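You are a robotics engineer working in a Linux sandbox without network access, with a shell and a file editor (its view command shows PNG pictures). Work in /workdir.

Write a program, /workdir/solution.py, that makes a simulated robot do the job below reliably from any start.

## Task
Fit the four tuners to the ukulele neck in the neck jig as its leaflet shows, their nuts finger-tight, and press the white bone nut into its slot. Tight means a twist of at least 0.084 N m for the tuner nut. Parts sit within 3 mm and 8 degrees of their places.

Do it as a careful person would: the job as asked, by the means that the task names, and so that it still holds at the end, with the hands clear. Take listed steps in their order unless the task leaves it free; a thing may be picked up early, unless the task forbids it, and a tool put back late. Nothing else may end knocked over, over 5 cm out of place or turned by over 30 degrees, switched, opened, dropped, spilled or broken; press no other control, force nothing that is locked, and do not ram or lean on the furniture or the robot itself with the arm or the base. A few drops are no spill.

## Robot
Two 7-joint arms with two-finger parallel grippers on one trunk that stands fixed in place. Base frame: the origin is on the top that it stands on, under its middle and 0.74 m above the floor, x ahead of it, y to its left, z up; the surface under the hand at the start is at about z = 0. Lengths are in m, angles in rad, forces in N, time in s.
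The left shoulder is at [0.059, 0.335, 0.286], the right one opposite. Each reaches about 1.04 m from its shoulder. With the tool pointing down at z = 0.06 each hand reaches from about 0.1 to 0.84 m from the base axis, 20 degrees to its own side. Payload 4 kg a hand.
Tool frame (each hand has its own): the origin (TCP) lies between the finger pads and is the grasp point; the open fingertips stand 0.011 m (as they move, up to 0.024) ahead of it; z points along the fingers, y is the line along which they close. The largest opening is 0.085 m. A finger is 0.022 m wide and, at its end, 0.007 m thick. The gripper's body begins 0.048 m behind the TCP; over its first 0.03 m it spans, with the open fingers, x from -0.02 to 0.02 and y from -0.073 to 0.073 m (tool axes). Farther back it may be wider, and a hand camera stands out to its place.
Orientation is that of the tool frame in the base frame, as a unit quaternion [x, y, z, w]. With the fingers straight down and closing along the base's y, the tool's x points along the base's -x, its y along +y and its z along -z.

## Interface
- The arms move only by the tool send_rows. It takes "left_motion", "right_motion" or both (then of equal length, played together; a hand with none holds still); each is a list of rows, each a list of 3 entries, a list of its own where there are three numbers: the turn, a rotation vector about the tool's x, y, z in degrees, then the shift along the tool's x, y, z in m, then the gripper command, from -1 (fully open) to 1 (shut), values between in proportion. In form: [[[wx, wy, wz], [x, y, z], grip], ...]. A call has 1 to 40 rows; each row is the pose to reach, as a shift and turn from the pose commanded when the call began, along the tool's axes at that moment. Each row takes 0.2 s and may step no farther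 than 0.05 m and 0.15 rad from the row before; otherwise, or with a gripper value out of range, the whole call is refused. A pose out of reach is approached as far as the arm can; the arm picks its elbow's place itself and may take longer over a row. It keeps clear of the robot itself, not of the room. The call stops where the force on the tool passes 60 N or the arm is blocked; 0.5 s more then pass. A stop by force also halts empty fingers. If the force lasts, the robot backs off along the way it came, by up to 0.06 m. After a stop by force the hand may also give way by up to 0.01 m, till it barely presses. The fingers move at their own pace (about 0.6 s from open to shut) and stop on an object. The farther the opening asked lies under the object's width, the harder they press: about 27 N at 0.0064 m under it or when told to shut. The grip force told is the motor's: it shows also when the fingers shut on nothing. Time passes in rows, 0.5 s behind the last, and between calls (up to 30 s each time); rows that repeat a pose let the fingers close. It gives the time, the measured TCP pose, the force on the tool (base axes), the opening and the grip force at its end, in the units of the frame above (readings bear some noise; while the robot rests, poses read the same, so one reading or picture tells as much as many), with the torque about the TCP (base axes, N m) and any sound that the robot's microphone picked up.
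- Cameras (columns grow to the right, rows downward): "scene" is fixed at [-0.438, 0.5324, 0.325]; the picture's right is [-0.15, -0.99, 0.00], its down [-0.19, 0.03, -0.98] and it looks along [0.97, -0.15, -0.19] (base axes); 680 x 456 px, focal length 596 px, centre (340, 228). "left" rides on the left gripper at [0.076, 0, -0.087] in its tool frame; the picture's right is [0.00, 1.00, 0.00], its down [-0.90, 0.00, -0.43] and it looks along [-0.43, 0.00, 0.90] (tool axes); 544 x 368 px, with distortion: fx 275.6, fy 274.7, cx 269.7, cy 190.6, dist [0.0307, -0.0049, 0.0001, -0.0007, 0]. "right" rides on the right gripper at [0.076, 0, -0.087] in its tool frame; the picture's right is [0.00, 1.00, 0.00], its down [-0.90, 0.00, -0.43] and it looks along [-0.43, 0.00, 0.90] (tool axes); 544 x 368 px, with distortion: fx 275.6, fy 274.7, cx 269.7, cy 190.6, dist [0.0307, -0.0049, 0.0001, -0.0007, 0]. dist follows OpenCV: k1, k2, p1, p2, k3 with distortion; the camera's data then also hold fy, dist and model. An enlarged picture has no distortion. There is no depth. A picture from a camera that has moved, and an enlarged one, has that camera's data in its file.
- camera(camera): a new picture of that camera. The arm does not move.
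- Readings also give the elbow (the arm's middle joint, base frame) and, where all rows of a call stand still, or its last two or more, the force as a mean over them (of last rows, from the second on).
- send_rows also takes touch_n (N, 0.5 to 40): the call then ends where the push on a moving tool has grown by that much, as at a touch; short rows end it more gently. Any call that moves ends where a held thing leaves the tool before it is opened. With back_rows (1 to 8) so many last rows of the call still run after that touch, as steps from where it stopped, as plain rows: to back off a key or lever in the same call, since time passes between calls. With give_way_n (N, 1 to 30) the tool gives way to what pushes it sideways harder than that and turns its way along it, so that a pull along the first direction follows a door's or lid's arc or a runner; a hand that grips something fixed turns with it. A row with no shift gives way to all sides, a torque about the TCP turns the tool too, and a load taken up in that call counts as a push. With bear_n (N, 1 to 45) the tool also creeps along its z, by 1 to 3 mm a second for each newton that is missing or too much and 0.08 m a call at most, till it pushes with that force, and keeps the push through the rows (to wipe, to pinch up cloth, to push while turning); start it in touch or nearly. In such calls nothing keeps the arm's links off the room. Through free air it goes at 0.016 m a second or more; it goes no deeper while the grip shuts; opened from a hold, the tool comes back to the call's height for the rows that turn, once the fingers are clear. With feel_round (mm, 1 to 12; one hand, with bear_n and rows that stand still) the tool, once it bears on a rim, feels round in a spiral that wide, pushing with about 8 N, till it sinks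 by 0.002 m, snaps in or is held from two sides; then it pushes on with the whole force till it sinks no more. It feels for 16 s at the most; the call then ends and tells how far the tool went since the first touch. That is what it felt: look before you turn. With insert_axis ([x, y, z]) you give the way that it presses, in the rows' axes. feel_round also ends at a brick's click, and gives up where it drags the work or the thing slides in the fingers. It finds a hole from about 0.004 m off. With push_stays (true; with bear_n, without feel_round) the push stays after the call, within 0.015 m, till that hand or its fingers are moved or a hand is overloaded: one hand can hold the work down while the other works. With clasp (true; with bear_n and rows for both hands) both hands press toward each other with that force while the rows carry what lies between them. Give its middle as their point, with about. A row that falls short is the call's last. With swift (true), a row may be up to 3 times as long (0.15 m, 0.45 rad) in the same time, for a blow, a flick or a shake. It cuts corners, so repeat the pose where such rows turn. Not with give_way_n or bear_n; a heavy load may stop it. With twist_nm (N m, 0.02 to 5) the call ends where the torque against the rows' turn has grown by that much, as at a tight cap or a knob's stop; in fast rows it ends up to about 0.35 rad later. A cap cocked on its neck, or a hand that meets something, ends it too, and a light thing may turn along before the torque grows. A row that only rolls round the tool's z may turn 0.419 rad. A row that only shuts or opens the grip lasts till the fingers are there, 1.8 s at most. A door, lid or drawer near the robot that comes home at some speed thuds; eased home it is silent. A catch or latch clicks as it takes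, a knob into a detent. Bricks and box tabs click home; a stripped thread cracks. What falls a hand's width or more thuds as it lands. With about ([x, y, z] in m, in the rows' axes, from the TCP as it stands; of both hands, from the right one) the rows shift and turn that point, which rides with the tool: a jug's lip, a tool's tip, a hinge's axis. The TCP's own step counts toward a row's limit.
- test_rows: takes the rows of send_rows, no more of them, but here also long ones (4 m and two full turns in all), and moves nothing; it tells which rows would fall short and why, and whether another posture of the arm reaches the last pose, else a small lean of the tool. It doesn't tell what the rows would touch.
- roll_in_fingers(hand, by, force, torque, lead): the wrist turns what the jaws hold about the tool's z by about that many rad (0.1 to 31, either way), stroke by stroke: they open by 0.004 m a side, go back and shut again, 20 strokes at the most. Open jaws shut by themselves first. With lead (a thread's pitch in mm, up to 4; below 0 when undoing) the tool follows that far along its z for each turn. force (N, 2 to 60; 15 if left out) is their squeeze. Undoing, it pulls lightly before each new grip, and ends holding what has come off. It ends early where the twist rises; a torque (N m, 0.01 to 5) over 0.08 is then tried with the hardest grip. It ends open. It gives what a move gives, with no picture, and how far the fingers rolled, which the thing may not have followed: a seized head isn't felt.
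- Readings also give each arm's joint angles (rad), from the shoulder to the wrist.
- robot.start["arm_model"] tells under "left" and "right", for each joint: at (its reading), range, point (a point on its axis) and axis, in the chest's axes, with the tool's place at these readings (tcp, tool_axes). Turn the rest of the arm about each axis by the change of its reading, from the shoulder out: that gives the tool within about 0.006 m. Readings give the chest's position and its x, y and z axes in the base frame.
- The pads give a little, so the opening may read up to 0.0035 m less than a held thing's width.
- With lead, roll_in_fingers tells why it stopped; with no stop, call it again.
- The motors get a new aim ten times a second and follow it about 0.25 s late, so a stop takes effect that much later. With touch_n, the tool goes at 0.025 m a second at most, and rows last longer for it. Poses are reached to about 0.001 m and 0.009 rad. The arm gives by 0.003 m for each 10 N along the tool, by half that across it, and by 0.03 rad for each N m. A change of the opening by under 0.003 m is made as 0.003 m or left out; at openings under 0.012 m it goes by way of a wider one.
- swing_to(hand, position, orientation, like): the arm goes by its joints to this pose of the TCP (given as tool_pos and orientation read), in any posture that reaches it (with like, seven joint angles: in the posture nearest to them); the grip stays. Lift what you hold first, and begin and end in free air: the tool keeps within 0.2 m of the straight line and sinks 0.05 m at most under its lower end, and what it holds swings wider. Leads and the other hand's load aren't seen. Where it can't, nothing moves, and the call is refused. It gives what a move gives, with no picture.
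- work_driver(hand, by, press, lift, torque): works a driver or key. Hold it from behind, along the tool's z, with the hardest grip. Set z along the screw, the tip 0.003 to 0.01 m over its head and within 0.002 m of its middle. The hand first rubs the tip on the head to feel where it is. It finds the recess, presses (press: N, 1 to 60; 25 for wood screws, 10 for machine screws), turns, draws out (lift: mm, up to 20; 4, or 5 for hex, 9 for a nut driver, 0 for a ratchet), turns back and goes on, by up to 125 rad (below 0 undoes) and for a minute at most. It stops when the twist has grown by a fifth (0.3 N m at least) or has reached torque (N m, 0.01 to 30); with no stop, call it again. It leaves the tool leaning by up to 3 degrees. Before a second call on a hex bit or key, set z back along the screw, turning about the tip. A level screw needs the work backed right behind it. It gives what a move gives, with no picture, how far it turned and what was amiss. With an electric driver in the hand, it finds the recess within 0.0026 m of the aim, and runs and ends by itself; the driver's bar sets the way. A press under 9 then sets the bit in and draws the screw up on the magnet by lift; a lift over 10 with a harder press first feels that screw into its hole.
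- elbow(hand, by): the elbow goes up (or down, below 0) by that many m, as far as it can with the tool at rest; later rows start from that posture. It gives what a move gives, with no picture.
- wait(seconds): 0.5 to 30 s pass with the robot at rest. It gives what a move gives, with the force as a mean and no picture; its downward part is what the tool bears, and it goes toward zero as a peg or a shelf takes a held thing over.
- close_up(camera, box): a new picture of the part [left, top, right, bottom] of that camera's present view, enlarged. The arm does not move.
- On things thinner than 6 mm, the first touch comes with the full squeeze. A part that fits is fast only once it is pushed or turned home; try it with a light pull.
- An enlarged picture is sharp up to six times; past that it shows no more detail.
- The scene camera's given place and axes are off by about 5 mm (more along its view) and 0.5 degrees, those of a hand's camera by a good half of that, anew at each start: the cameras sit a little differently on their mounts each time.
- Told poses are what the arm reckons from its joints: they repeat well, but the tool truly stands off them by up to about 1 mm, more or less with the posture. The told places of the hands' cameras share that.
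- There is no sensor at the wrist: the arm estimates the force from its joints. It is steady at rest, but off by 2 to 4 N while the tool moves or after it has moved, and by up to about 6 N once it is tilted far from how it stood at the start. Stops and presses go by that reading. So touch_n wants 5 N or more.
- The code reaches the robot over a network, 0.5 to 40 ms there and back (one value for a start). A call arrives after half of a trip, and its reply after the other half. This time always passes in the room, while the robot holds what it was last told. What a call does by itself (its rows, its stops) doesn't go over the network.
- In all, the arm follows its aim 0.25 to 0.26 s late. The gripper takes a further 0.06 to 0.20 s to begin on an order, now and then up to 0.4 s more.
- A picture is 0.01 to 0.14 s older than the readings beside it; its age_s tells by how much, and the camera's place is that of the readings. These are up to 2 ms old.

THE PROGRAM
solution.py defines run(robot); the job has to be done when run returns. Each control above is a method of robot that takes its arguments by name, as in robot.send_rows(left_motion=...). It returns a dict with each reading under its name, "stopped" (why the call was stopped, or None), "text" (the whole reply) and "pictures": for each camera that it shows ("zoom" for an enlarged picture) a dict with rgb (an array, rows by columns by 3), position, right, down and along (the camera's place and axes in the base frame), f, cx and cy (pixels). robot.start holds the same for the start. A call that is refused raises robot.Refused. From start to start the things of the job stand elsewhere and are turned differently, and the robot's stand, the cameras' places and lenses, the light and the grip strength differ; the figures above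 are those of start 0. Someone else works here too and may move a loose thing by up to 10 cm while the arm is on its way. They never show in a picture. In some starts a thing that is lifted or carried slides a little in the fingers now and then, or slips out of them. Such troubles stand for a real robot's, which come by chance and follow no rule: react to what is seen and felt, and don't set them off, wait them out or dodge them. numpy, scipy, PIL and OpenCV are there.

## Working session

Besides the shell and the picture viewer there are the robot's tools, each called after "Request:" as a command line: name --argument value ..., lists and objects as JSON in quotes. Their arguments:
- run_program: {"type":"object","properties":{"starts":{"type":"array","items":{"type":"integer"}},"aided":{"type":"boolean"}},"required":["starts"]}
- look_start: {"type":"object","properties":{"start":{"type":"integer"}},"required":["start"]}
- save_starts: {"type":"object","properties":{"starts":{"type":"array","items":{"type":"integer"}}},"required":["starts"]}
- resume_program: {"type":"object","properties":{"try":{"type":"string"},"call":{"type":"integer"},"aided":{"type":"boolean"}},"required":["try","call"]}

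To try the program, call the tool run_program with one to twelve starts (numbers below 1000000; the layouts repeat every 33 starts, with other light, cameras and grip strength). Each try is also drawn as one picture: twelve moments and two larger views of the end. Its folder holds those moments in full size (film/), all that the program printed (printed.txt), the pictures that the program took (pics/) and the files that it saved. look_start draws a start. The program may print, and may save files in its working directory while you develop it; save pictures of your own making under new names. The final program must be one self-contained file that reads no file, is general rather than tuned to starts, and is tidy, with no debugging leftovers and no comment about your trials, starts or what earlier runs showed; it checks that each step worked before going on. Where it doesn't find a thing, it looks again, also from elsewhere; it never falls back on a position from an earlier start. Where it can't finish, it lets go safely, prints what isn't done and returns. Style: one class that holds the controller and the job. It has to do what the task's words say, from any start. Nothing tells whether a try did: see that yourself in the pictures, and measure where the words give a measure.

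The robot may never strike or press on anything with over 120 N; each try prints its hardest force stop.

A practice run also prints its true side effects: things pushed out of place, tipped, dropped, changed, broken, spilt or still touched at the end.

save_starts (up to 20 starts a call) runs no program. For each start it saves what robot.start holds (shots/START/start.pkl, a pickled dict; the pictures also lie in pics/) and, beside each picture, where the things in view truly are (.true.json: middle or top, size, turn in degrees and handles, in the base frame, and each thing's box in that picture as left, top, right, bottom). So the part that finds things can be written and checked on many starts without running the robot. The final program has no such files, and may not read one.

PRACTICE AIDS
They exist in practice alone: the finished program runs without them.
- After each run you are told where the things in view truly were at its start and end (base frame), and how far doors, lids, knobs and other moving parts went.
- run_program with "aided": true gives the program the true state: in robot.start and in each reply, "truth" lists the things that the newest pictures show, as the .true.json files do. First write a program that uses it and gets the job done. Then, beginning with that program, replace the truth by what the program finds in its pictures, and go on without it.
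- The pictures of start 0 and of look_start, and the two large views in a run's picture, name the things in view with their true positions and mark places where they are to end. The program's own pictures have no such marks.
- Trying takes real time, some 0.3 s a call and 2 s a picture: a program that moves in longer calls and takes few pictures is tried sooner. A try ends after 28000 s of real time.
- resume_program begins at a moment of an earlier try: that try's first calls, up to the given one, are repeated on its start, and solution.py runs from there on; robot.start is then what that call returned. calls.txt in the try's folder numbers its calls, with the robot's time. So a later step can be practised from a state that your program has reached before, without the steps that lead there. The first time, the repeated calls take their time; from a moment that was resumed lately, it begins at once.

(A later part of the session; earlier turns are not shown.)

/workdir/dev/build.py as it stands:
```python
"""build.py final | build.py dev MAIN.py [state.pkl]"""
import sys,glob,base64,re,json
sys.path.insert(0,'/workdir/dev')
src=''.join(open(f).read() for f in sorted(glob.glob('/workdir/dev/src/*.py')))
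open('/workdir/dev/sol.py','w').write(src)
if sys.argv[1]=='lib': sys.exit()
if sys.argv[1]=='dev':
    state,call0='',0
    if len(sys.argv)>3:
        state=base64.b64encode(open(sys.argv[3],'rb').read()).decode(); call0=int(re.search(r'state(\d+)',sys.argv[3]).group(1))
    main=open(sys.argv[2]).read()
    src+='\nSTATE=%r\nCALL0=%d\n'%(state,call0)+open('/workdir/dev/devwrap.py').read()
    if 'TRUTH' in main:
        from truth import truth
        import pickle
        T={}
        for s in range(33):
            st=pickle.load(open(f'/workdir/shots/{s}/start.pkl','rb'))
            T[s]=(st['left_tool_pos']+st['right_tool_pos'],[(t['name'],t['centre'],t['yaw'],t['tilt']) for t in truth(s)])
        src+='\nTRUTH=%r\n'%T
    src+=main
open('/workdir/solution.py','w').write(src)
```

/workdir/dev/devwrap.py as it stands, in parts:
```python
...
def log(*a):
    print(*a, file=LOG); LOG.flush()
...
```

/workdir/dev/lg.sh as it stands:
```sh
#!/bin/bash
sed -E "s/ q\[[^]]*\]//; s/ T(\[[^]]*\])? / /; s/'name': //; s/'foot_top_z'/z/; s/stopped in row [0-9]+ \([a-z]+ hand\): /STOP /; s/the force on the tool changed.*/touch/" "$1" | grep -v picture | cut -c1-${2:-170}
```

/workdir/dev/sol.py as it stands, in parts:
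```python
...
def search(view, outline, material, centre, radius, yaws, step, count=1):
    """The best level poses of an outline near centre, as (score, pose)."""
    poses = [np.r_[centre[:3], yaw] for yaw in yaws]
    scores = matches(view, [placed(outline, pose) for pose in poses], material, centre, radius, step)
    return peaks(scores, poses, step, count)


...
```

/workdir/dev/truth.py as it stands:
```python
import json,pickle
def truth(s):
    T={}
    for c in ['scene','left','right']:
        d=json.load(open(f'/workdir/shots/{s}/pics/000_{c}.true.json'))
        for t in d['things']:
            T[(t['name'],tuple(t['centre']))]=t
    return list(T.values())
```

Request:
run_program --starts '[45,40,64,65,55,49,48,53,35,37,47,58]' --aided true

```text
start 45: the program ran to its end; ended at 766 s after 344 calls; force stops 0; side effects: none; picture: runs/024_start45/film.png
truly, at the start (base frame, m): ukulele neck middle [0.395, 0.2, 0.011], turned -80.0 degrees; ukulele tuner middle [0.264, -0.141, 0.021], turned 33.0 degrees; brass tuner washer middle [0.35, -0.09, 0.015], turned -90.0 degrees; ukulele tuner middle [0.061, -0.138, 0.021], turned 85.0 degrees; brass tuner washer middle [0.355, -0.132, 0.015], turned -91.0 degrees; ukulele tuner middle [0.283, -0.291, 0.021], turned -51.0 degrees; brass tuner washer middle [0.35, -0.17, 0.015], turned -90.0 degrees; ukulele tuner middle [0.24, -0.218, 0.021], turned -158.0 degrees; brass tuner washer middle [0.357, -0.221, 0.007], turned -89.0 degrees; tuner nut middle [0.402, -0.058, 0.003], turned -68.0 degrees; tuner nut middle [0.04, -0.177, 0.003], turned -173.0 degrees; tuner nut middle [0.508, -0.219, 0.003], turned -21.0 degrees; tuner nut middle [0.111, -0.173, 0.003], turned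 99.0 degrees; white bone nut middle [0.136, 0.02, 0.005], turned -18.0 degrees; tuner leaflet middle [0.579, 0.06, 0.133], turned -90.0 degrees; maple spacer middle [0.312, -0.4, 0.016], turned -90.0 degrees
truly, at the end (base frame, m): ukulele neck middle [0.269, 0.162, 0.034], turned -89.0 degrees; ukulele tuner middle [0.238, 0.016, 0.033], turned 90.0 degrees; brass tuner washer middle [0.29, 0.016, 0.037], turned -107.0 degrees; ukulele tuner middle [0.238, 0.064, 0.033], turned 88.0 degrees; brass tuner washer middle [0.251, 0.016, 0.037], turned -52.0 degrees; ukulele tuner middle [0.302, 0.016, 0.033], turned -90.0 degrees; brass tuner washer middle [0.29, 0.064, 0.037], turned -76.0 degrees; ukulele tuner middle [0.302, 0.064, 0.033], turned -90.0 degrees; brass tuner washer middle [0.25, 0.064, 0.037], turned -79.0 degrees; tuner nut middle [0.29, 0.016, 0.048], turned -154.0 degrees; tuner nut middle [0.25, 0.016, 0.048], turned 91.0 degrees; tuner nut middle [0.25, 0.064, 0.041], turned 69.0 degrees; tuner nut middle [0.29, 0.064, 0.048], turned 40.0 degrees; white bone nut middle [0.27, 0.113, 0.045], turned -90.0 degrees
The tuners and the bone nut are fitted.

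start 40: the program ran to its end; ended at 668 s after 405 calls; force stops 0; side effects: none; picture: runs/024_start40/film.png
truly, at the start (base frame, m): ukulele neck middle [0.421, 0.172, 0.011], turned -91.0 degrees; ukulele tuner middle [0.153, 0.069, 0.021], turned -121.0 degrees; brass tuner washer middle [0.35, -0.09, 0.015], turned -90.0 degrees; ukulele tuner middle [0.081, -0.121, 0.021], turned -167.0 degrees; brass tuner washer middle [0.356, -0.127, 0.015], turned -76.0 degrees; ukulele tuner middle [0.482, -0.224, 0.021], turned -150.0 degrees; brass tuner washer middle [0.35, -0.17, 0.015], turned -90.0 degrees; brass tuner washer middle [0.35, -0.21, 0.015], turned -90.0 degrees; tuner nut middle [0.41, -0.141, 0.003], turned -126.0 degrees; tuner nut middle [0.191, -0.157, 0.003], turned -123.0 degrees; tuner nut middle [0.181, -0.254, 0.003], turned 162.0 degrees; tuner nut middle [0.283, -0.062, 0.003], turned 163.0 degrees; white bone nut middle [0.27, -0.246, 0.005], turned 27.0 degrees; tuner leaflet middle [0.581, 0.083, 0.133], turned -91.0 degrees; cream slug coil middle [0.375, -0.44, 0.006], turned -90.0 degrees; pickup leaflet middle [0.579, -0.55, 0.133], turned -90.0 degrees
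truly, at the end (base frame, m): ukulele neck middle [0.268, 0.163, 0.034], turned -90.0 degrees; ukulele tuner middle [0.238, 0.017, 0.033], turned 90.0 degrees; brass tuner washer middle [0.29, 0.017, 0.037], turned -78.0 degrees; brass tuner washer middle [0.249, 0.065, 0.037], turned -72.0 degrees; ukulele tuner middle [0.238, 0.064, 0.033], turned 90.0 degrees; brass tuner washer middle [0.25, 0.017, 0.037], turned -112.0 degrees; ukulele tuner middle [0.302, 0.065, 0.033], turned -90.0 degrees; brass tuner washer middle [0.289, 0.065, 0.037], turned -26.0 degrees; tuner nut middle [0.25, 0.017, 0.048], turned -29.0 degrees; tuner nut middle [0.25, 0.064, 0.048], turned -145.0 degrees; tuner nut middle [0.29, 0.065, 0.048], turned 101.0 degrees; white bone nut middle [0.268, 0.114, 0.045], turned 90.0 degrees
The tuners and the bone nut are fitted.

start 64: the program ran to its end; ended at 465 s after 232 calls; force stops 0; side effects: none; picture: runs/024_start64/film.png
truly, at the start (base frame, m): ukulele neck middle [0.4, 0.241, 0.011], turned -89.0 degrees; ukulele tuner middle [0.481, -0.248, 0.021], turned 17.0 degrees; brass tuner washer middle [0.35, -0.09, 0.015], turned -90.0 degrees; ukulele tuner middle [0.02, -0.227, 0.021], turned -168.0 degrees; brass tuner washer middle [0.35, -0.13, 0.015], turned -90.0 degrees; ukulele tuner middle [0.241, -0.105, 0.021], turned 135.0 degrees; brass tuner washer middle [0.342, -0.167, 0.015], turned -95.0 degrees; ukulele tuner middle [0.081, 0.003, 0.021], turned -11.0 degrees; brass tuner washer middle [0.356, -0.208, 0.015], turned -94.0 degrees; tuner nut middle [0.24, -0.159, 0.003], turned 108.0 degrees; tuner nut middle [0.057, 0.101, 0.003], turned -4.0 degrees; tuner nut middle [0.298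, -0.12, 0.003], turned 62.0 degrees; tuner nut middle [0.274, -0.162, 0.003], turned -148.0 degrees; white bone nut middle [0.197, 0.223, 0.005], turned -28.0 degrees; tuner leaflet middle [0.561, 0.049, 0.133], turned -89.0 degrees; maple spacer middle [0.312, -0.4, 0.016], turned -90.0 degrees
truly, at the end (base frame, m): ukulele neck middle [0.4, 0.241, 0.011], turned -89.0 degrees; ukulele tuner middle [0.481, -0.248, 0.021], turned 17.0 degrees; brass tuner washer middle [0.35, -0.09, 0.015], turned -90.0 degrees; ukulele tuner middle [0.238, 0.016, 0.033], turned 91.0 degrees; brass tuner washer middle [0.35, -0.13, 0.015], turned -90.0 degrees; brass tuner washer middle [0.342, -0.167, 0.015], turned -95.0 degrees; ukulele tuner middle [0.081, 0.003, 0.021], turned -11.0 degrees; brass tuner washer middle [0.356, -0.208, 0.015], turned -94.0 degrees; tuner nut middle [0.24, -0.159, 0.003], turned 108.0 degrees; tuner nut middle [0.057, 0.101, 0.003], turned -4.0 degrees; tuner nut middle [0.298, -0.12, 0.003], turned 62.0 degrees; tuner nut middle [0.274, -0.162, 0.003], turned -148.0 degrees; white bone nut middle [0.197, 0.223, 0.005], turned -28.0 degrees
Stopped: no tuner could be picked up.
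Not done: tuner, tuner, neck, washer, washer, washer, washer, nut, nut, nut, nut, bone nut.

start 65: the program ran to its end; ended at 418 s after 204 calls; force stops 0; side effects: none; picture: runs/024_start65/film.png
truly, at the start (base frame, m): ukulele neck middle [0.449, 0.168, 0.011], turned -89.0 degrees; ukulele tuner middle [0.109, -0.054, 0.021], turned 40.0 degrees; brass tuner washer middle [0.4, -0.14, 0.015], turned -90.0 degrees; ukulele tuner middle [0.195, -0.059, 0.021], turned 137.0 degrees; brass tuner washer middle [0.407, -0.181, 0.015], turned -90.0 degrees; ukulele tuner middle [0.314, -0.264, 0.021], turned 82.0 degrees; brass tuner washer middle [0.39, -0.217, 0.013], turned -103.0 degrees; ukulele tuner middle [0.186, -0.293, 0.021], turned -7.0 degrees; brass tuner washer middle [0.389, -0.262, 0.013], turned -86.0 degrees; tuner nut middle [0.254, -0.208, 0.003], turned -91.0 degrees; tuner nut middle [0.495, -0.352, 0.003], turned 61.0 degrees; tuner nut middle [0.187, -0.228, 0.003], turned -171.0 degrees; tuner nut middle [0.224, -0.14, 0.003], turned 32.0 degrees; white bone nut middle [0.286, -0.163, 0.005], turned -50.0 degrees; tuner leaflet middle [0.629, -0.064, 0.133], turned -89.0 degrees; maple spacer middle [0.362, -0.45, 0.016], turned -90.0 degrees
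truly, at the end (base frame, m): ukulele neck middle [0.449, 0.168, 0.011], turned -89.0 degrees; ukulele tuner middle [0.352, 0.014, 0.033], turned -90.0 degrees; brass tuner washer middle [0.4, -0.14, 0.015], turned -90.0 degrees; ukulele tuner middle [0.352, -0.034, 0.033], turned -90.0 degrees; brass tuner washer middle [0.407, -0.181, 0.015], turned -90.0 degrees; ukulele tuner middle [0.288, -0.034, 0.033], turned 90.0 degrees; brass tuner washer middle [0.39, -0.217, 0.013], turned -103.0 degrees; ukulele tuner middle [0.185, -0.295, 0.021], turned -8.0 degrees; brass tuner washer middle [0.389, -0.262, 0.013], turned -86.0 degrees; tuner nut middle [0.254, -0.208, 0.003], turned -91.0 degrees; tuner nut middle [0.495, -0.352, 0.003], turned 61.0 degrees; tuner nut middle [0.187, -0.228, 0.003], turned -171.0 degrees; tuner nut middle [0.224, -0.14, 0.003], turned 32.0 degrees; white bone nut middle [0.286, -0.163, 0.005], turned -50.0 degrees; pickup base plate middle [0.341, -0.613, 0.024], turned -90.0 degrees
Stopped: the tuner would not go in.
Not done: tuner, neck, washer, washer, washer, washer, nut, nut, nut, nut, bone nut.

start 55: the program ran to its end; ended at 851 s after 359 calls; force stops 0; side effects: none; picture: runs/024_start55/film.png
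truly, at the start (base frame, m): ukulele neck middle [0.461, 0.309, 0.011], turned -92.0 degrees; ukulele tuner middle [0.282, -0.023, 0.021], turned 75.0 degrees; brass tuner washer middle [0.4, 0.06, 0.015], turned -90.0 degrees; ukulele tuner middle [0.474, 0.034, 0.021], turned -123.0 degrees; brass tuner washer middle [0.4, 0.02, 0.015], turned -90.0 degrees; ukulele tuner middle [0.285, -0.113, 0.021], turned 136.0 degrees; brass tuner washer middle [0.4, -0.02, 0.015], turned -90.0 degrees; ukulele tuner middle [0.573, -0.07, 0.021], turned 82.0 degrees; brass tuner washer middle [0.409, -0.072, 0.007], turned -93.0 degrees; tuner nut middle [0.19, 0.181, 0.003], turned -49.0 degrees; tuner nut middle [0.378, 0.109, 0.003], turned 179.0 degrees; tuner nut middle [0.11, 0.036, 0.003], turned 119.0 degrees; tuner nut middle [0.053, 0.08, 0.003], turned 127.0 degrees; white bone nut middle [0.228, 0.1, 0.005], turned -87.0 degrees; tuner leaflet middle [0.631, 0.234, 0.133], turned -90.0 degrees
truly, at the end (base frame, m): ukulele neck middle [0.461, 0.309, 0.011], turned -92.0 degrees; ukulele tuner middle [0.288, 0.166, 0.033], turned 90.0 degrees; brass tuner washer middle [0.4, 0.06, 0.015], turned -90.0 degrees; ukulele tuner middle [0.352, 0.214, 0.033], turned -90.0 degrees; brass tuner washer middle [0.4, 0.02, 0.015], turned -90.0 degrees; ukulele tuner middle [0.352, 0.166, 0.033], turned -90.0 degrees; brass tuner washer middle [0.4, -0.02, 0.015], turned -90.0 degrees; ukulele tuner middle [0.573, -0.07, 0.021], turned 82.0 degrees; brass tuner washer middle [0.409, -0.072, 0.007], turned -93.0 degrees; tuner nut middle [0.19, 0.181, 0.003], turned -49.0 degrees; tuner nut middle [0.378, 0.109, 0.003], turned 179.0 degrees; tuner nut middle [0.11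, 0.036, 0.003], turned 119.0 degrees; tuner nut middle [0.053, 0.08, 0.003], turned 127.0 degrees; white bone nut middle [0.228, 0.1, 0.005], turned -87.0 degrees
Stopped: no tuner could be picked up.
Not done: tuner, neck, washer, washer, washer, washer, nut, nut, nut, nut, bone nut.

start 49: the program ran to its end; ended at 942 s after 310 calls; force stops 0; side effects: none; picture: runs/024_start49/film.png
truly, at the start (base frame, m): ukulele neck middle [0.461, 0.124, 0.011], turned -93.0 degrees; brass tuner washer middle [0.4, -0.14, 0.015], turned -90.0 degrees; ukulele tuner middle [0.183, 0.052, 0.021], turned 49.0 degrees; brass tuner washer middle [0.4, -0.18, 0.015], turned -90.0 degrees; ukulele tuner middle [0.301, -0.296, 0.021], turned -147.0 degrees; brass tuner washer middle [0.407, -0.219, 0.015], turned -90.0 degrees; ukulele tuner middle [0.241, -0.213, 0.021], turned -165.0 degrees; brass tuner washer middle [0.395, -0.269, 0.011], turned -84.0 degrees; tuner nut middle [0.494, -0.326, 0.003], turned -123.0 degrees; white bone nut middle [0.449, -0.137, 0.005], turned 54.0 degrees; tuner leaflet middle [0.623, 0.061, 0.133], turned -90.0 degrees; pickup leaflet middle [0.629, -0.6, 0.133], turned -90.0 degrees; cream slug coil middle [0.425, -0.49, 0.006], turned -90.0 degrees; maple spacer middle [0.362, -0.45, 0.016], turned -90.0 degrees; open nickel cover middle [0.431, -0.6, 0.009], turned -90.0 degrees; bar magnet middle [0.32, -0.45, 0.016], turned -90.0 degrees
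truly, at the end (base frame, m): ukulele neck middle [0.319, 0.111, 0.034], turned -89.0 degrees; ukulele tuner middle [0.352, 0.014, 0.033], turned -91.0 degrees; brass tuner washer middle [0.34, -0.034, 0.037], turned -59.0 degrees; brass tuner washer middle [0.301, -0.034, 0.037], turned -57.0 degrees; ukulele tuner middle [0.288, 0.015, 0.033], turned 88.0 degrees; brass tuner washer middle [0.339, 0.014, 0.037], turned -93.0 degrees; ukulele tuner middle [0.288, -0.034, 0.033], turned 90.0 degrees; brass tuner washer middle [0.3, 0.014, 0.037], turned -44.0 degrees; tuner nut middle [0.3, -0.034, 0.048], turned 35.0 degrees; tuner nut middle [0.3, 0.014, 0.041], turned 64.0 degrees; tuner nut middle [0.34, 0.014, 0.041], turned -43.0 degrees; white bone nut middle [0.449, -0.137, 0.005], turned 54.0 degrees; pickup base plate middle [0.341, -0.613, 0.024], turned -90.0 degrees
Stopped: dev time limit.
Not done: bone nut.

start 48: the program ran to its end; ended at 535 s after 296 calls; force stops 0; side effects: none; picture: runs/024_start48/film.png
truly, at the start (base frame, m): ukulele neck middle [0.466, 0.239, 0.011], turned -90.0 degrees; ukulele tuner middle [0.166, -0.077, 0.021], turned 132.0 degrees; brass tuner washer middle [0.4, -0.04, 0.015], turned -90.0 degrees; ukulele tuner middle [0.286, -0.111, 0.021], turned -84.0 degrees; brass tuner washer middle [0.4, -0.08, 0.015], turned -90.0 degrees; ukulele tuner middle [0.134, -0.218, 0.021], turned -113.0 degrees; brass tuner washer middle [0.4, -0.12, 0.015], turned -90.0 degrees; ukulele tuner middle [0.262, -0.259, 0.021], turned -175.0 degrees; brass tuner washer middle [0.407, -0.168, 0.011], turned -77.0 degrees; tuner nut middle [0.218, 0.011, 0.003], turned 53.0 degrees; tuner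 nut middle [0.283, -0.21, 0.003], turned -87.0 degrees; tuner nut middle [0.403, -0.297, 0.003], turned 25.0 degrees; tuner nut middle [0.45, -0.179, 0.003], turned 142.0 degrees; white bone nut middle [0.402, 0.227, 0.005], turned 178.0 degrees; tuner leaflet middle [0.622, 0.131, 0.133], turned -91.0 degrees; maple spacer middle [0.362, -0.35, 0.016], turned -90.0 degrees
truly, at the end (base frame, m): ukulele neck middle [0.32, 0.212, 0.034], turned -90.0 degrees; ukulele tuner middle [0.352, 0.066, 0.033], turned -90.0 degrees; brass tuner washer middle [0.34, 0.066, 0.037], turned -95.0 degrees; ukulele tuner middle [0.288, 0.065, 0.033], turned 90.0 degrees; brass tuner washer middle [0.301, 0.065, 0.037], turned -56.0 degrees; ukulele tuner middle [0.288, 0.114, 0.033], turned 90.0 degrees; brass tuner washer middle [0.341, 0.114, 0.037], turned -30.0 degrees; ukulele tuner middle [0.352, 0.114, 0.033], turned -90.0 degrees; brass tuner washer middle [0.301, 0.114, 0.037], turned -20.0 degrees; tuner nut middle [0.34, 0.066, 0.048], turned 145.0 degrees; tuner nut middle [0.3, 0.114, 0.048], turned 48.0 degrees; tuner nut middle [0.3, 0.066, 0.048], turned 89.0 degrees; tuner nut middle [0.34, 0.114, 0.048], turned 28.0 degrees; white bone nut middle [0.32, 0.163, 0.045], turned 90.0 degrees
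The tuners and the bone nut are fitted.

start 53: the program ran to its end; ended at 692 s after 393 calls; force stops 0; side effects: none; picture: runs/024_start53/film.png
truly, at the start (base frame, m): ukulele neck middle [0.774, 0.43, 0.011], turned -135.0 degrees; ukulele tuner middle [0.302, 0.454, 0.021], turned 169.0 degrees; brass tuner washer middle [0.573, 0.29, 0.015], turned -135.0 degrees; ukulele tuner middle [0.409, 0.554, 0.021], turned 169.0 degrees; brass tuner washer middle [0.545, 0.262, 0.015], turned -135.0 degrees; ukulele tuner middle [0.613, 0.243, 0.021], turned 83.0 degrees; brass tuner washer middle [0.516, 0.233, 0.015], turned -135.0 degrees; ukulele tuner middle [0.427, 0.3, 0.021], turned -179.0 degrees; brass tuner washer middle [0.475, 0.199, 0.007], turned -131.0 degrees; tuner nut middle [0.462, 0.342, 0.003], turned 3.0 degrees; tuner nut middle [0.543, 0.191, 0.003], turned -79.0 degrees; tuner nut middle [0.487, 0.608, 0.003], turned -78.0 degrees; tuner nut middle [0.346, 0.288, 0.003], turned -37.0 degrees; white bone nut middle [0.554, 0.362, 0.005], turned -131.0 degrees; maple spacer middle [0.327, 0.098, 0.016], turned -135.0 degrees; cream slug coil middle [0.343, 0.025, 0.006], turned -135.0 degrees
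truly, at the end (base frame, m): ukulele neck middle [0.695, 0.525, 0.034], turned -135.0 degrees; ukulele tuner middle [0.569, 0.444, 0.033], turned 45.0 degrees; brass tuner washer middle [0.605, 0.407, 0.037], turned -114.0 degrees; ukulele tuner middle [0.648, 0.433, 0.033], turned -135.0 degrees; brass tuner washer middle [0.577, 0.436, 0.037], turned -103.0 degrees; ukulele tuner middle [0.603, 0.477, 0.033], turned 45.0 degrees; brass tuner washer middle [0.639, 0.442, 0.037], turned -89.0 degrees; ukulele tuner middle [0.614, 0.399, 0.033], turned -135.0 degrees; brass tuner washer middle [0.611, 0.469, 0.037], turned -83.0 degrees; tuner nut middle [0.577, 0.436, 0.048], turned 41.0 degrees; tuner nut middle [0.64, 0.442, 0.048], turned 161.0 degrees; tuner nut middle [0.605, 0.407, 0.048], turned 38.0 degrees; tuner nut middle [0.449, 0.312, 0.007], turned -90.0 degrees; white bone nut middle [0.554, 0.362, 0.005], turned -131.0 degrees; pickup leaflet middle [0.409, -0.197, 0.133], turned -135.0 degrees
Stopped: no nut was found.
Not done: nut, bone nut.

start 35: the program ran to its end; ended at 567 s after 300 calls; force stops 0; side effects: none; picture: runs/024_start35/film.png
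truly, at the start (base frame, m): ukulele neck middle [0.454, 0.264, 0.011], turned -87.0 degrees; ukulele tuner middle [0.208, -0.263, 0.021], turned 69.0 degrees; brass tuner washer middle [0.397, -0.042, 0.015], turned -94.0 degrees; ukulele tuner middle [0.481, -0.086, 0.021], turned -142.0 degrees; brass tuner washer middle [0.395, -0.08, 0.015], turned -88.0 degrees; brass tuner washer middle [0.4, -0.12, 0.015], turned -90.0 degrees; ukulele tuner middle [0.26, -0.063, 0.021], turned 131.0 degrees; brass tuner washer middle [0.4, -0.16, 0.015], turned -90.0 degrees; tuner nut middle [0.462, -0.186, 0.003], turned 97.0 degrees; tuner nut middle [0.46, -0.002, 0.003], turned 113.0 degrees; tuner nut middle [0.337, -0.242, 0.003], turned 61.0 degrees; white bone nut middle [0.378, -0.197, 0.005], turned 151.0 degrees; tuner leaflet middle [0.624, 0.089, 0.133], turned -90.0 degrees; maple spacer middle [0.362, -0.35, 0.016], turned -90.0 degrees; bar magnet middle [0.32, -0.35, 0.016], turned -90.0 degrees; cream slug coil middle [0.425, -0.39, 0.006], turned -90.0 degrees
truly, at the end (base frame, m): ukulele neck middle [0.321, 0.213, 0.034], turned -91.0 degrees; ukulele tuner middle [0.288, 0.067, 0.033], turned 90.0 degrees; ukulele tuner middle [0.288, 0.115, 0.033], turned 90.0 degrees; ukulele tuner middle [0.352, 0.115, 0.033], turned -90.0 degrees; brass tuner washer middle [0.34, 0.115, 0.037], turned -38.0 degrees; ukulele tuner middle [0.352, 0.066, 0.033], turned -90.0 degrees; brass tuner washer middle [0.3, 0.115, 0.037], turned -28.0 degrees; tuner nut middle [0.3, 0.115, 0.048], turned -11.0 degrees; tuner nut middle [0.34, 0.115, 0.048], turned -128.0 degrees; tuner nut middle [0.34, 0.067, 0.048], turned -134.0 degrees; tuner nut middle [0.3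, 0.067, 0.048], turned 102.0 degrees; white bone nut middle [0.321, 0.164, 0.045], turned 90.0 degrees
The tuners and the bone nut are fitted.

start 37: the program ran to its end; ended at 915 s after 551 calls; force stops 0; side effects: none; picture: runs/024_start37/film.png
truly, at the start (base frame, m): ukulele neck middle [0.438, 0.196, 0.011], turned -88.0 degrees; ukulele tuner middle [0.267, -0.144, 0.021], turned 64.0 degrees; brass tuner washer middle [0.398, -0.039, 0.015], turned -97.0 degrees; ukulele tuner middle [0.126, -0.192, 0.021], turned 130.0 degrees; brass tuner washer middle [0.405, -0.079, 0.015], turned -85.0 degrees; ukulele tuner middle [0.472, -0.116, 0.021], turned -15.0 degrees; brass tuner washer middle [0.4, -0.12, 0.015], turned -90.0 degrees; ukulele tuner middle [0.176, -0.055, 0.021], turned -53.0 degrees; brass tuner washer middle [0.4, -0.16, 0.015], turned -90.0 degrees; tuner nut middle [0.504, 0.143, 0.003], turned -149.0 degrees; tuner nut middle [0.252, -0.014, 0.003], turned 31.0 degrees; tuner nut middle [0.33, -0.151, 0.003], turned 106.0 degrees; white bone nut middle [0.226, -0.228, 0.005], turned -112.0 degrees; tuner leaflet middle [0.629, 0.11, 0.133], turned -90.0 degrees; maple spacer middle [0.362, -0.35, 0.016], turned -90.0 degrees; bar magnet middle [0.32, -0.35, 0.016], turned -90.0 degrees
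truly, at the end (base frame, m): ukulele neck middle [0.321, 0.213, 0.034], turned -90.0 degrees; ukulele tuner middle [0.289, 0.066, 0.033], turned 90.0 degrees; brass tuner washer middle [0.3, 0.113, 0.037], turned -45.0 degrees; ukulele tuner middle [0.352, 0.114, 0.033], turned -90.0 degrees; brass tuner washer middle [0.341, 0.114, 0.037], turned -78.0 degrees; ukulele tuner middle [0.288, 0.114, 0.033], turned 90.0 degrees; ukulele tuner middle [0.353, 0.066, 0.033], turned -90.0 degrees; tuner nut middle [0.3, 0.114, 0.048], turned 91.0 degrees; tuner nut middle [0.34, 0.114, 0.048], turned 148.0 degrees; white bone nut middle [0.315, 0.163, 0.045], turned -90.0 degrees
Stopped: dev time limit.
Not done: bone nut.

start 47: the program ran to its end; ended at 586 s after 346 calls; force stops 0; side effects: none; picture: runs/024_start47/film.png
truly, at the start (base frame, m): ukulele neck middle [0.356, 0.265, 0.011], turned -86.0 degrees; ukulele tuner middle [0.005, 0.104, 0.021], turned 85.0 degrees; brass tuner washer middle [0.311, -0.038, 0.012], turned -82.0 degrees; ukulele tuner middle [0.349, 0.029, 0.021], turned 5.0 degrees; brass tuner washer middle [0.3, -0.08, 0.015], turned -90.0 degrees; ukulele tuner middle [0.4, -0.154, 0.021], turned 131.0 degrees; brass tuner washer middle [0.3, -0.12, 0.015], turned -90.0 degrees; ukulele tuner middle [0.173, -0.204, 0.021], turned -120.0 degrees; brass tuner washer middle [0.3, -0.16, 0.015], turned -90.0 degrees; tuner nut middle [0.369, -0.078, 0.003], turned -139.0 degrees; tuner nut middle [0.129, -0.115, 0.003], turned 116.0 degrees; tuner nut middle [0.342, -0.262, 0.003], turned 128.0 degrees; white bone nut middle [0.127, -0.024, 0.005], turned 162.0 degrees; tuner leaflet middle [0.529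, 0.11, 0.133], turned -90.0 degrees; cream slug coil middle [0.325, -0.39, 0.006], turned -90.0 degrees; pickup leaflet middle [0.529, -0.5, 0.133], turned -90.0 degrees
truly, at the end (base frame, m): ukulele neck middle [0.22, 0.213, 0.034], turned -90.0 degrees; ukulele tuner middle [0.188, 0.114, 0.033], turned 90.0 degrees; brass tuner washer middle [0.24, 0.066, 0.037], turned -96.0 degrees; ukulele tuner middle [0.188, 0.066, 0.033], turned 90.0 degrees; brass tuner washer middle [0.2, 0.066, 0.037], turned -121.0 degrees; ukulele tuner middle [0.252, 0.114, 0.033], turned -90.0 degrees; brass tuner washer middle [0.24, 0.113, 0.037], turned -81.0 degrees; ukulele tuner middle [0.252, 0.066, 0.033], turned -90.0 degrees; brass tuner washer middle [0.2, 0.114, 0.037], turned -17.0 degrees; tuner nut middle [0.2, 0.066, 0.048], turned 100.0 degrees; tuner nut middle [0.24, 0.114, 0.048], turned -140.0 degrees; tuner nut middle [0.24, 0.066, 0.048], turned 95.0 degrees; white bone nut middle [0.127, -0.024, 0.005], turned 162.0 degrees; pickup leaflet middle [0.529, -0.5, 0.133], turned -90.0 degrees
Stopped: row 1 steps farther than a row can; nothing moved.
Not done: nut, bone nut.

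start 58: the program ran to its end; ended at 554 s after 330 calls; force stops 0; side effects: none; picture: runs/024_start58/film.png
truly, at the start (base frame, m): ukulele neck middle [0.383, 0.196, 0.011], turned -88.0 degrees; ukulele tuner middle [0.175, -0.226, 0.021], turned -53.0 degrees; brass tuner washer middle [0.361, -0.093, 0.012], turned -100.0 degrees; ukulele tuner middle [0.251, -0.119, 0.021], turned -1.0 degrees; brass tuner washer middle [0.35, -0.13, 0.015], turned -90.0 degrees; ukulele tuner middle [0.147, -0.04, 0.021], turned 79.0 degrees; brass tuner washer middle [0.35, -0.17, 0.015], turned -90.0 degrees; ukulele tuner middle [0.356, -0.336, 0.021], turned -47.0 degrees; brass tuner washer middle [0.355, -0.211, 0.015], turned -96.0 degrees; tuner nut middle [0.212, -0.145, 0.003], turned 101.0 degrees; tuner nut middle [0.404, -0.261, 0.003], turned 141.0 degrees; tuner nut middle [0.17, -0.111, 0.003], turned -131.0 degrees; tuner nut middle [0.139, 0.155, 0.003], turned 86.0 degrees; white bone nut middle [0.255, -0.215, 0.005], turned -89.0 degrees; tuner leaflet middle [0.564, 0.023, 0.133], turned -92.0 degrees; maple spacer middle [0.312, -0.4, 0.016], turned -90.0 degrees
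truly, at the end (base frame, m): ukulele neck middle [0.269, 0.161, 0.034], turned -90.0 degrees; ukulele tuner middle [0.302, 0.064, 0.033], turned -90.0 degrees; brass tuner washer middle [0.289, 0.015, 0.037], turned -12.0 degrees; ukulele tuner middle [0.302, 0.016, 0.033], turned -90.0 degrees; brass tuner washer middle [0.249, 0.016, 0.037], turned -47.0 degrees; ukulele tuner middle [0.238, 0.016, 0.033], turned 90.0 degrees; brass tuner washer middle [0.289, 0.064, 0.037], turned -77.0 degrees; ukulele tuner middle [0.238, 0.064, 0.033], turned 90.0 degrees; brass tuner washer middle [0.25, 0.063, 0.037], turned -17.0 degrees; tuner nut middle [0.29, 0.064, 0.048], turned -139.0 degrees; tuner nut middle [0.25, 0.016, 0.048], turned 32.0 degrees; tuner nut middle [0.25, 0.064, 0.048], turned -145.0 degrees; tuner nut middle [0.29, 0.016, 0.048], turned 86.0 degrees; white bone nut middle [0.269, 0.112, 0.045], turned -90.0 degrees
The tuners and the bone nut are fitted.
```

```bash
cd /workdir; cat > dev/an.py <<'E'
"""compact anomalies of runs"""
import sys,re
for d in sys.argv[1:]:
    out=[];last=0;t=0
    for l in open(d+'/log.txt'):
        m=re.match(r'#(\d+)(?: t([\d.]+))?',l)
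        if m: last=int(m.group(1)); t=m.group(2) or t
        if l.startswith('== state'): out.append('|'+l.split()[2]+(l.split()[4][0].upper() if 'before' in l and 'neck' in l else l.split()[4][0] if 'before' in l else 'end'))
        elif 'REFUSED' in l: out.append('ref')
        elif 'left the tool' in l and not re.search(r'w0.01[123]\d f0',l): out.append('LOST#%d'%last)
        elif l.startswith('PUT BACK'): out.append('BACK#%d'%last)
        elif l.startswith('grasped False'): out.append('miss')
        elif l.startswith('pinpoint') and 'False' in l: out.append('gone')
        elif l.startswith('felt'): out.append('felt')
        elif l.startswith('known'): out.append('L')
        elif l.startswith('Traceback'): out.append('CRASH')
        elif l.startswith('EV '): out.append('<'+l[3:].strip()+'>')
        elif m and 'F[' in l:
            F=[float(x) for x in re.search(r'F\[([^]]*)\]',l).group(1).split(',')]
            if max(map(abs,F))>26 and 'bear_n' not in l or 'blocked' in l or 'passed 60' in l: out.append('FORCE#%d'%last)
    s=[];
    for o in out:
        if s and s[-1][0]==o: s[-1][1]+=1
        else: s.append([o,1])
    print(d.split('/')[-1],'t',t,' '.join(o+('x%d'%n if n>1 else '') for o,n in s)[:int(900)])
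E
python3 dev/an.py runs/024_*
```

```text
024_start35 t 566.6 Lx3 |34t felt |50t felt |66t |81t felt |100N |122w |151w |172w |193w |214n |228n |242n |256n |270b feltx2 |297end
024_start37 t 915.3 Lx3 |32t felt |48t |63t felt |79t feltx2 BACK#102 |122N |142w |164w |185w |206w miss gone Lx6 LOST#264 missx3 |325n |339n |353n |367n |381b BACK#414 BACK#449 BACK#484 BACK#519 |548end
024_start40 t 668.3 Lx3 |34t |49t |64t felt |80t felt |96N |116w |145w |166w |187w |208n |222n miss |244n |258n gone |277b BACK#308 BACK#343 BACK#378 felt |402end
024_start45 t 765.8 Lx3 |34t |49t gone |69t |84t |99N |119w |148w |169w |190w missx2 |247n |261n |278n |292n |320b |341end
024_start47 t 586.3 Lx3 |34t |49t gone |70t felt |86t feltx2 |113N |133w refx3 |170w |191w |212w |233n |247n |261n |278n refx25 |338end BACK#338 refx3
024_start48 t 534.9 Lx3 |34t felt |50t |65t |80t felt |96N |116w |145w |166w |187w |215n |229n |243n |257n |274b |293end
024_start49 t 941.9 Lx3 |34t felt |50t felt |66t |81t felt |97N |117w |146w |167w |188w |216n |233n |247n |276n |307b |308end
024_start53 t 691.5 Lx3 |30t felt |46t felt |62t LOST#71 BACK#74 |93t BACK#115 felt |135N |155w |177w |199w |220w missx4 |300n |314n |328n LOST#336 BACK#339 |357n Lx11 |391end
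024_start55 t 851.1 Lx3 |34t felt |50t |65t |84t Lx90 |357end
024_start58 t 553.9 Lx3 |34t felt |50t |65t |80t |96N |116w refx3 |151w |172w |193w |214n |228n |242n |259n |273b BACK#304 |327end
024_start64 t 464.9 Lx3 |34t |49t BACK#69 LOST#70 |90t missx7 refx3 missx4 Lx3 missx6 refx3 miss |230end
024_start65 t 418.4 Lx3 |32t |47t |63t felt |79t felt BACK#100 BACK#124 felt BACK#149 felt BACK#174 BACK#198 |202end
```

```bash
cd /workdir; grep -hE "^short tuner|^felt" runs/024_start{35,37,49,65}/log.txt | head -50 | tr '\n' ' ' | sed 's/short tuner/\nS/g; s/  */ /g' | cut -c1-90; echo; bash dev/lg.sh runs/024_start35/log.txt 150 | awk '/state 34 /,/state 50 /' | tail -16; bash dev/lg.sh runs/024_start65/log.txt 170 | awk '/state 79 /,/PUT BACK/' | tail -34
```

```text
S [0.4306 0.177 3.5749] felt [1.6306 0.077 0.1749] 
S [-0.1177 -0.0228 4.8629] felt [0.6823 0.7772 1.3629] 
S [ 0.5534 -0.0215 0.5213] 
S [0.1483 0.4587 3.0873] felt [ 0.8483 -0.6413 0.0873] felt [ 0.449 -2.6256 1.8773] felt [
S [ 0.0763 -0.5293 3.5322] felt [0.2763 0.4707 0.5322] 
S [-0.0538 -0.0872 0.433 ] 
S [-0.283 0.1991 3.8473] felt [ 0.317 -0.5009 0.5473] 
S [0.0209 0.0619 4.9227] felt [ 0.9209 -0.1381 1.5227] 
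S [-0.6011 -0.4386 5.0277] felt [ 1.0989 -0.6386 1.5277] 
S [ 0.4396 -0.4288 -0.3082] 
S [-0.2953 -0.3 3.8023] felt [ 0.2047 -0.6 0.4023] 
S [0.0388 0.3693 3.854 ] felt [0.7388 0.2693 0.254 ] 
S [ 0.359 -0.1071 0.418 ] 
S [ 0.0255 -0.4814 4.4762] felt [0.5255 1.0186 1.2762] 
S [0.5066 0.0983 0.1843] 
S [ 0.5583 -0.127 0.0952] 
S [0.0915 0.0607 3.5846] felt [0.6915 0.6607 0.2846] 
S [ 0.0242 -0.3702 3.7394] felt [1.0242 1.1298 0.3394] 
S [ 0.1693 -0.3494 0.1703] 
S [ 0.4397 -0.2796 4.0485] felt [-0.6603 0.8204 0.4485] 
S [ 0.2931 -0.2038 4.2537] felt [-0.5069 0.6962 1.1537] 
S [-0.0399 -0.6502 -0.2099] 

grasped True
#42 t107.0 swing l n0  p[0.3398, 0.0661, 0.0926] F[-1.6, 1.8, 0.6] w0.0220 f26 
#43 t108.0 send_ l n2  p[0.3392, 0.0663, 0.0554] F[-0.5, 0.3, 0.4] w0.0220 f26 
   truth {'ukulele tuner', 'centre': [0.352, 0.066, 0.048], 'yaw': -90.0, 'tilt': 0, z: [0.027, 0.069]} rel tcp [-12.8159  -0.2488   7.3744]
held tuner 0.95 [-1.4158  0.     -0.0071 -0.      0.3569  0.    ]
mark 0.83 [ 0.024   0.2478  0.1096 -1.0314]
#45 t108.8 send_ l n1  p[0.338, 0.0669, 0.0463] F[-1.6, 1.3, 1.5] w0.0220 f26 
#46 t110.3 send_ l n5 {'touch_n': 7.0} p[0.3385, 0.0665, 0.0435] F[-1.1, -0.2, 1.7] w0.0220 f26 STOP touch
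short tuner [0.4306 0.177  3.5749]
#47 t120.3 send_ l n4 {'bear_n': 8, 'feel_round': 3} p[0.3397, 0.0664, 0.0401] F[-0.4, -0.1, 3.4] w0.0220 f26 the left tool went since the first touch
felt [1.6306 0.077  0.1749]
#48 t121.3 send_ l n1  p[0.3397, 0.0664, 0.0401] F[-0.1, -0.1, 2.5] w0.0300 f0 
#49 t122.2 send_ l n2  p[0.3396, 0.0669, 0.0917] F[-0.7, 1.6, 1.4] w0.0300 f0 
   truth {'ukulele tuner', 'centre': [0.352, 0.067, 0.033], 'yaw': -90.0, 'tilt': 0, z: [0.012, 0.054]} rel tcp [-12.7519  -0.0843  58.6246]
shows [(0.8, np.float64(1.3)), (0.87, np.float64(0.0))]
== state 50 before tuner (-24, 20)
== state 79 before tuner (24, 20)
#80 t172.2 send_ l n1  p[0.3401, 0.0154, 0.0919] F[-0.3, -1.1, -1.3] w0.0700 f0 
#81 t178.5 swing l n0  p[0.1871, -0.3006, 0.0922] F[1.8, 0.1, 0.5] w0.0700 f0 
   truth {'ukulele tuner', 'centre': [0.186, -0.293, 0.021], 'yaw': -7.0, 'tilt': 0, z: [0.0, 0.042]} rel tcp [-24.9108   1.9519  67.1123]
pinpoint tuner True [ 0.1864 -0.3058  0.      1.4661] [ 0.1846 -0.3053  0.      1.4524]
grasp left tuner [ 0.1853 -0.2994  0.03  ] z axis [-0.0292 -0.2457 -0.9689] offset [-1.67   0.    30.521]
#83 t180.2 send_ l n1  p[0.1853, -0.2988, 0.0866] F[-0.5, -1.7, -1.4] w0.0308 f0 
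#84 t183.7 send_ l n15 {'touch_n': 7.0} p[0.1854, -0.2991, 0.0298] F[0.3, -1.0, 0.6] w0.0308 f0 
#85 t184.6 send_ l n1  p[0.1854, -0.2991, 0.0297] F[0.4, -1.0, 0.6] w0.0220 f35 
#86 t186.1 send_ l n5  p[0.1853, -0.2987, 0.0919] F[0.9, -1.2, -0.7] w0.0220 f35 
grasped True
#87 t192.5 swing l n0  p[0.2942, 0.0143, 0.0923] F[-0.3, -1.1, -1.1] w0.0220 f35 
#88 t193.4 send_ l n2  p[0.2937, 0.0141, 0.0579] F[-0.5, 0.1, -0.4] w0.0220 f34 
   truth {'ukulele tuner', 'centre': [0.288, 0.014, 0.049], 'yaw': 90.0, 'tilt': 0, z: [0.028, 0.07]} rel tcp [-7.7293  0.1108  7.208 ]
held tuner 0.45 [ 0.2343  0.     -0.003   0.     -0.257  -0.    ]
mark 0.52 [-0.0103 -0.4582  0.0223  0.8962]
#90 t194.2 send_ l n1  p[0.2938, 0.0142, 0.0484] F[0.3, -0.4, -1.2] w0.0220 f35 
#91 t195.4 send_ l n5 {'touch_n': 7.0} p[0.2936, 0.0133, 0.0454] F[0.3, 1.0, -0.2] w0.0220 f35 STOP touch
short tuner [ 0.0242 -0.3702  3.7394]
#92 t206.6 send_ l n4 {'bear_n': 8, 'feel_round': 3} p[0.2946, 0.0148, 0.042] F[-0.6, 0.2, -0.5] w0.0220 f34 the left tool went since the first touch: [0.0009, 0.0016, -0
felt [1.0242 1.1298 0.3394]
#93 t207.5 send_ l n1  p[0.2946, 0.0148, 0.0419] F[0.3, 0.5, -1.1] w0.0301 f0 
#94 t208.4 send_ l n2  p[0.2945, 0.0155, 0.0922] F[-0.4, 0.5, -1.0] w0.0301 f0 
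   truth {'ukulele tuner', 'centre': [0.288, 0.015, 0.033], 'yaw': 90.0, 'tilt': 0, z: [0.012, 0.054]} rel tcp [-20.6346   0.0572  55.8691]
shows [(0.85, np.float64(0.6)), (0.74, np.float64(7.2))]
#96 t209.2 swing l n0  p[0.2947, 0.0156, 0.0916] F[-0.3, 0.5, -0.9] w0.0301 f0 
grasp left tuner [0.2946 0.0148 0.042 ] z axis [ 0.242  -0.0092 -0.9702] offset [-1.0724  0.     30.4194]
#97 t209.9 send_ l n1  p[0.2947, 0.0152, 0.0873] F[0.2, 0.8, -0.8] w0.0301 f0 
#98 t212.8 send_ l n12 {'touch_n': 7.0} p[0.2949, 0.0147, 0.042] F[-1.2, -1.0, 0.9] w0.0301 f0 
#99 t213.7 send_ l n1  p[0.295, 0.0146, 0.0421] F[-1.2, -0.9, 1.3] w0.0220 f35 
#100 t215.1 send_ l n4  p[0.2939, 0.015, 0.0923] F[0.8, 0.8, -2.4] w0.0220 f34 
grasped True
PUT BACK tuner None
```

```bash
cd /workdir; python3 dev/util.py 3 0.7 runs/024_start65/v0095_* runs/024_start65/v0089_* $(ls runs/024_start37/v*insert* | tail -2) $(ls runs/024_start40/v*insert* | tail -2); bash dev/lg.sh runs/024_start37/log.txt 150 | awk '/state 381 /,/PUT BACK/' | tail -32 | grep -v truth;  grep -hE "^(short bone|pressed|felt)" runs/024_start{35,40,45,48,58}/log.txt | awk '/short bone/{p=1} p' | tr '\n' ' ' | sed 's/short bone nut/\nS/g; s/  */ /g' | cut -c1-130
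```

```text
#392 t692.1 send_ l n1  p[0.3191, 0.163, 0.0817] F[1.0, 0.3, -0.5] w0.0061 f32 
held bone nut 0.7 [4.9652 0.     0.     0.     0.     0.    ]
mark 1.0 [-0.0019  1.3811 -0.0007 -0.2616]
#394 t692.9 send_ l n1  p[0.3145, 0.1648, 0.0761] F[1.0, 1.2, 0.7] w0.0061 f31 
#395 t694.5 send_ l n5 {'touch_n': 7.0} p[0.3152, 0.1638, 0.0688] F[2.1, 0.9, 5.2] w0.0061 f31 
short bone nut [ 0.8676 -0.5058 -0.7465]
#396 t696.3 send_ l n1  p[0.3152, 0.1638, 0.0689] F[1.7, 0.2, 0.0] w0.0141 f0 
#397 t697.0 send_ l n1  p[0.3139, 0.1643, 0.0894] F[0.4, 1.2, -1.0] w0.0141 f0 
#398 t697.9 swing l n0  p[0.3197, 0.1635, 0.0976] F[0.1, 1.0, -0.5] w0.0141 f0 
#399 t698.8 send_ l n1  p[0.3197, 0.1633, 0.0964] F[0.4, 0.8, 0.0] w0.0000 f27 
#400 t701.2 send_ l n7 {'touch_n': 7.0} p[0.3202, 0.1626, 0.0738] F[-0.1, 0.1, 1.4] w0.0000 f27 STOP touch
#401 t703.7 send_ l n10 {'bear_n': 22} p[0.3202, 0.1624, 0.0734] F[-1.6, 2.6, 21.6] w0.0000 f23 
pressed -0.23142005802286036 False
#402 t704.4 send_ l n1  p[0.3198, 0.1627, 0.0829] F[1.4, 1.0, -0.1] w0.0000 f27 
#403 t705.2 send_ l n1  p[0.3192, 0.1631, 0.0926] F[2.0, 0.3, 0.0] w0.0000 f26 
#404 t706.0 swing l n0  p[0.3198, 0.1631, 0.0973] F[0.9, 0.6, -0.2] w0.0000 f26 
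#405 t706.7 send_ l n1  p[0.3195, 0.163, 0.0972] F[1.1, 0.4, -0.1] w0.0000 f26 
#406 t708.9 send_ l n7 {'touch_n': 7.0} p[0.32, 0.1626, 0.0738] F[0.5, 0.4, 0.5] w0.0000 f26 STOP touch
#407 t711.4 send_ l n10 {'bear_n': 35} p[0.3199, 0.1625, 0.0731] F[-4.8, 3.8, 34.1] w0.0000 f23 
pressed -0.531420058022869 False
#408 t712.1 send_ l n1  p[0.3194, 0.1629, 0.0785] F[0.6, 1.1, -1.6] w0.0000 f27 
#409 t712.8 send_ l n1  p[0.3197, 0.1632, 0.0922] F[0.2, 0.7, -1.0] w0.0000 f27 
#410 t713.7 swing l n0  p[0.3158, 0.1636, 0.0921] F[0.2, 0.6, -1.0] w0.0000 f26 
grasp left bone nut [0.3152 0.1638 0.0688] z axis [ 0.002 -0.002 -1.   ] offset [ 5.3152  0.     28.8   ]
#411 t714.9 send_ l n1  p[0.3146, 0.1642, 0.0869] F[0.6, 0.1, -0.2] w0.0148 f0 
#412 t716.4 send_ l n5 {'touch_n': 7.0} p[0.3155, 0.1639, 0.0691] F[2.6, 0.0, 1.5] w0.0148 f0 
#413 t717.5 send_ l n1  p[0.3154, 0.164, 0.0691] F[1.2, 0.4, 0.0] w0.0061 f32 
#414 t718.4 send_ l n2  p[0.3153, 0.1642, 0.0918] F[2.1, 1.5, 0.0] w0.0061 f32 
grasped True
PUT BACK bone nut None

S [ 0.249 -0.1256 1.8773] felt [ 0.449 -2.6256 1.8773] 
S [ 0.6753 -0.2955 1.8758] felt [-0.5247 3.3045 1.7758] pressed -0.0072169101422853155 True felt [ 0.7744 -0.4481 -0.5087] felt [-
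S [ 0.6298 0.0149 -0.7521] pressed -0.23529285407590528 False pressed -0.43529285407589713 False 
S [ 0.2665 -0.4891 -0.3519] pressed -0.23529285407590528 False pressed -0.23529285407590528 False 
S [ 0.4476 -0.3122 -0.6516] pressed -0.33529285407590814 False pressed -0.5352928540759 False 
S [ 0.4443 -0.2143 1.8484] felt [0.1443 3.0857 1.6484] pressed -0.23529285407590528 True pressed 0.0712542293823254 False 
S [-0.6395 -0.1351 0.6556] pressed -0.12874577061766646 True felt [-0.2067 0.0084 0.4368] felt [ 0.9916 -0.7886 -0.7479] pressed -
S [-0.4333 0.1453 0.2606] pressed -0.1235179807016068 True felt [1.2161 0.7639 0.0491] pressed -0.053625951957771145 False 
S [ 0.1616 -0.6589 -1.1078] pressed -0.4916686777524798 False pressed -0.5916686777524827 False 
S [ 0.2533 -0.2577 0.6919] pressed -0.19166867775248508 True 
```

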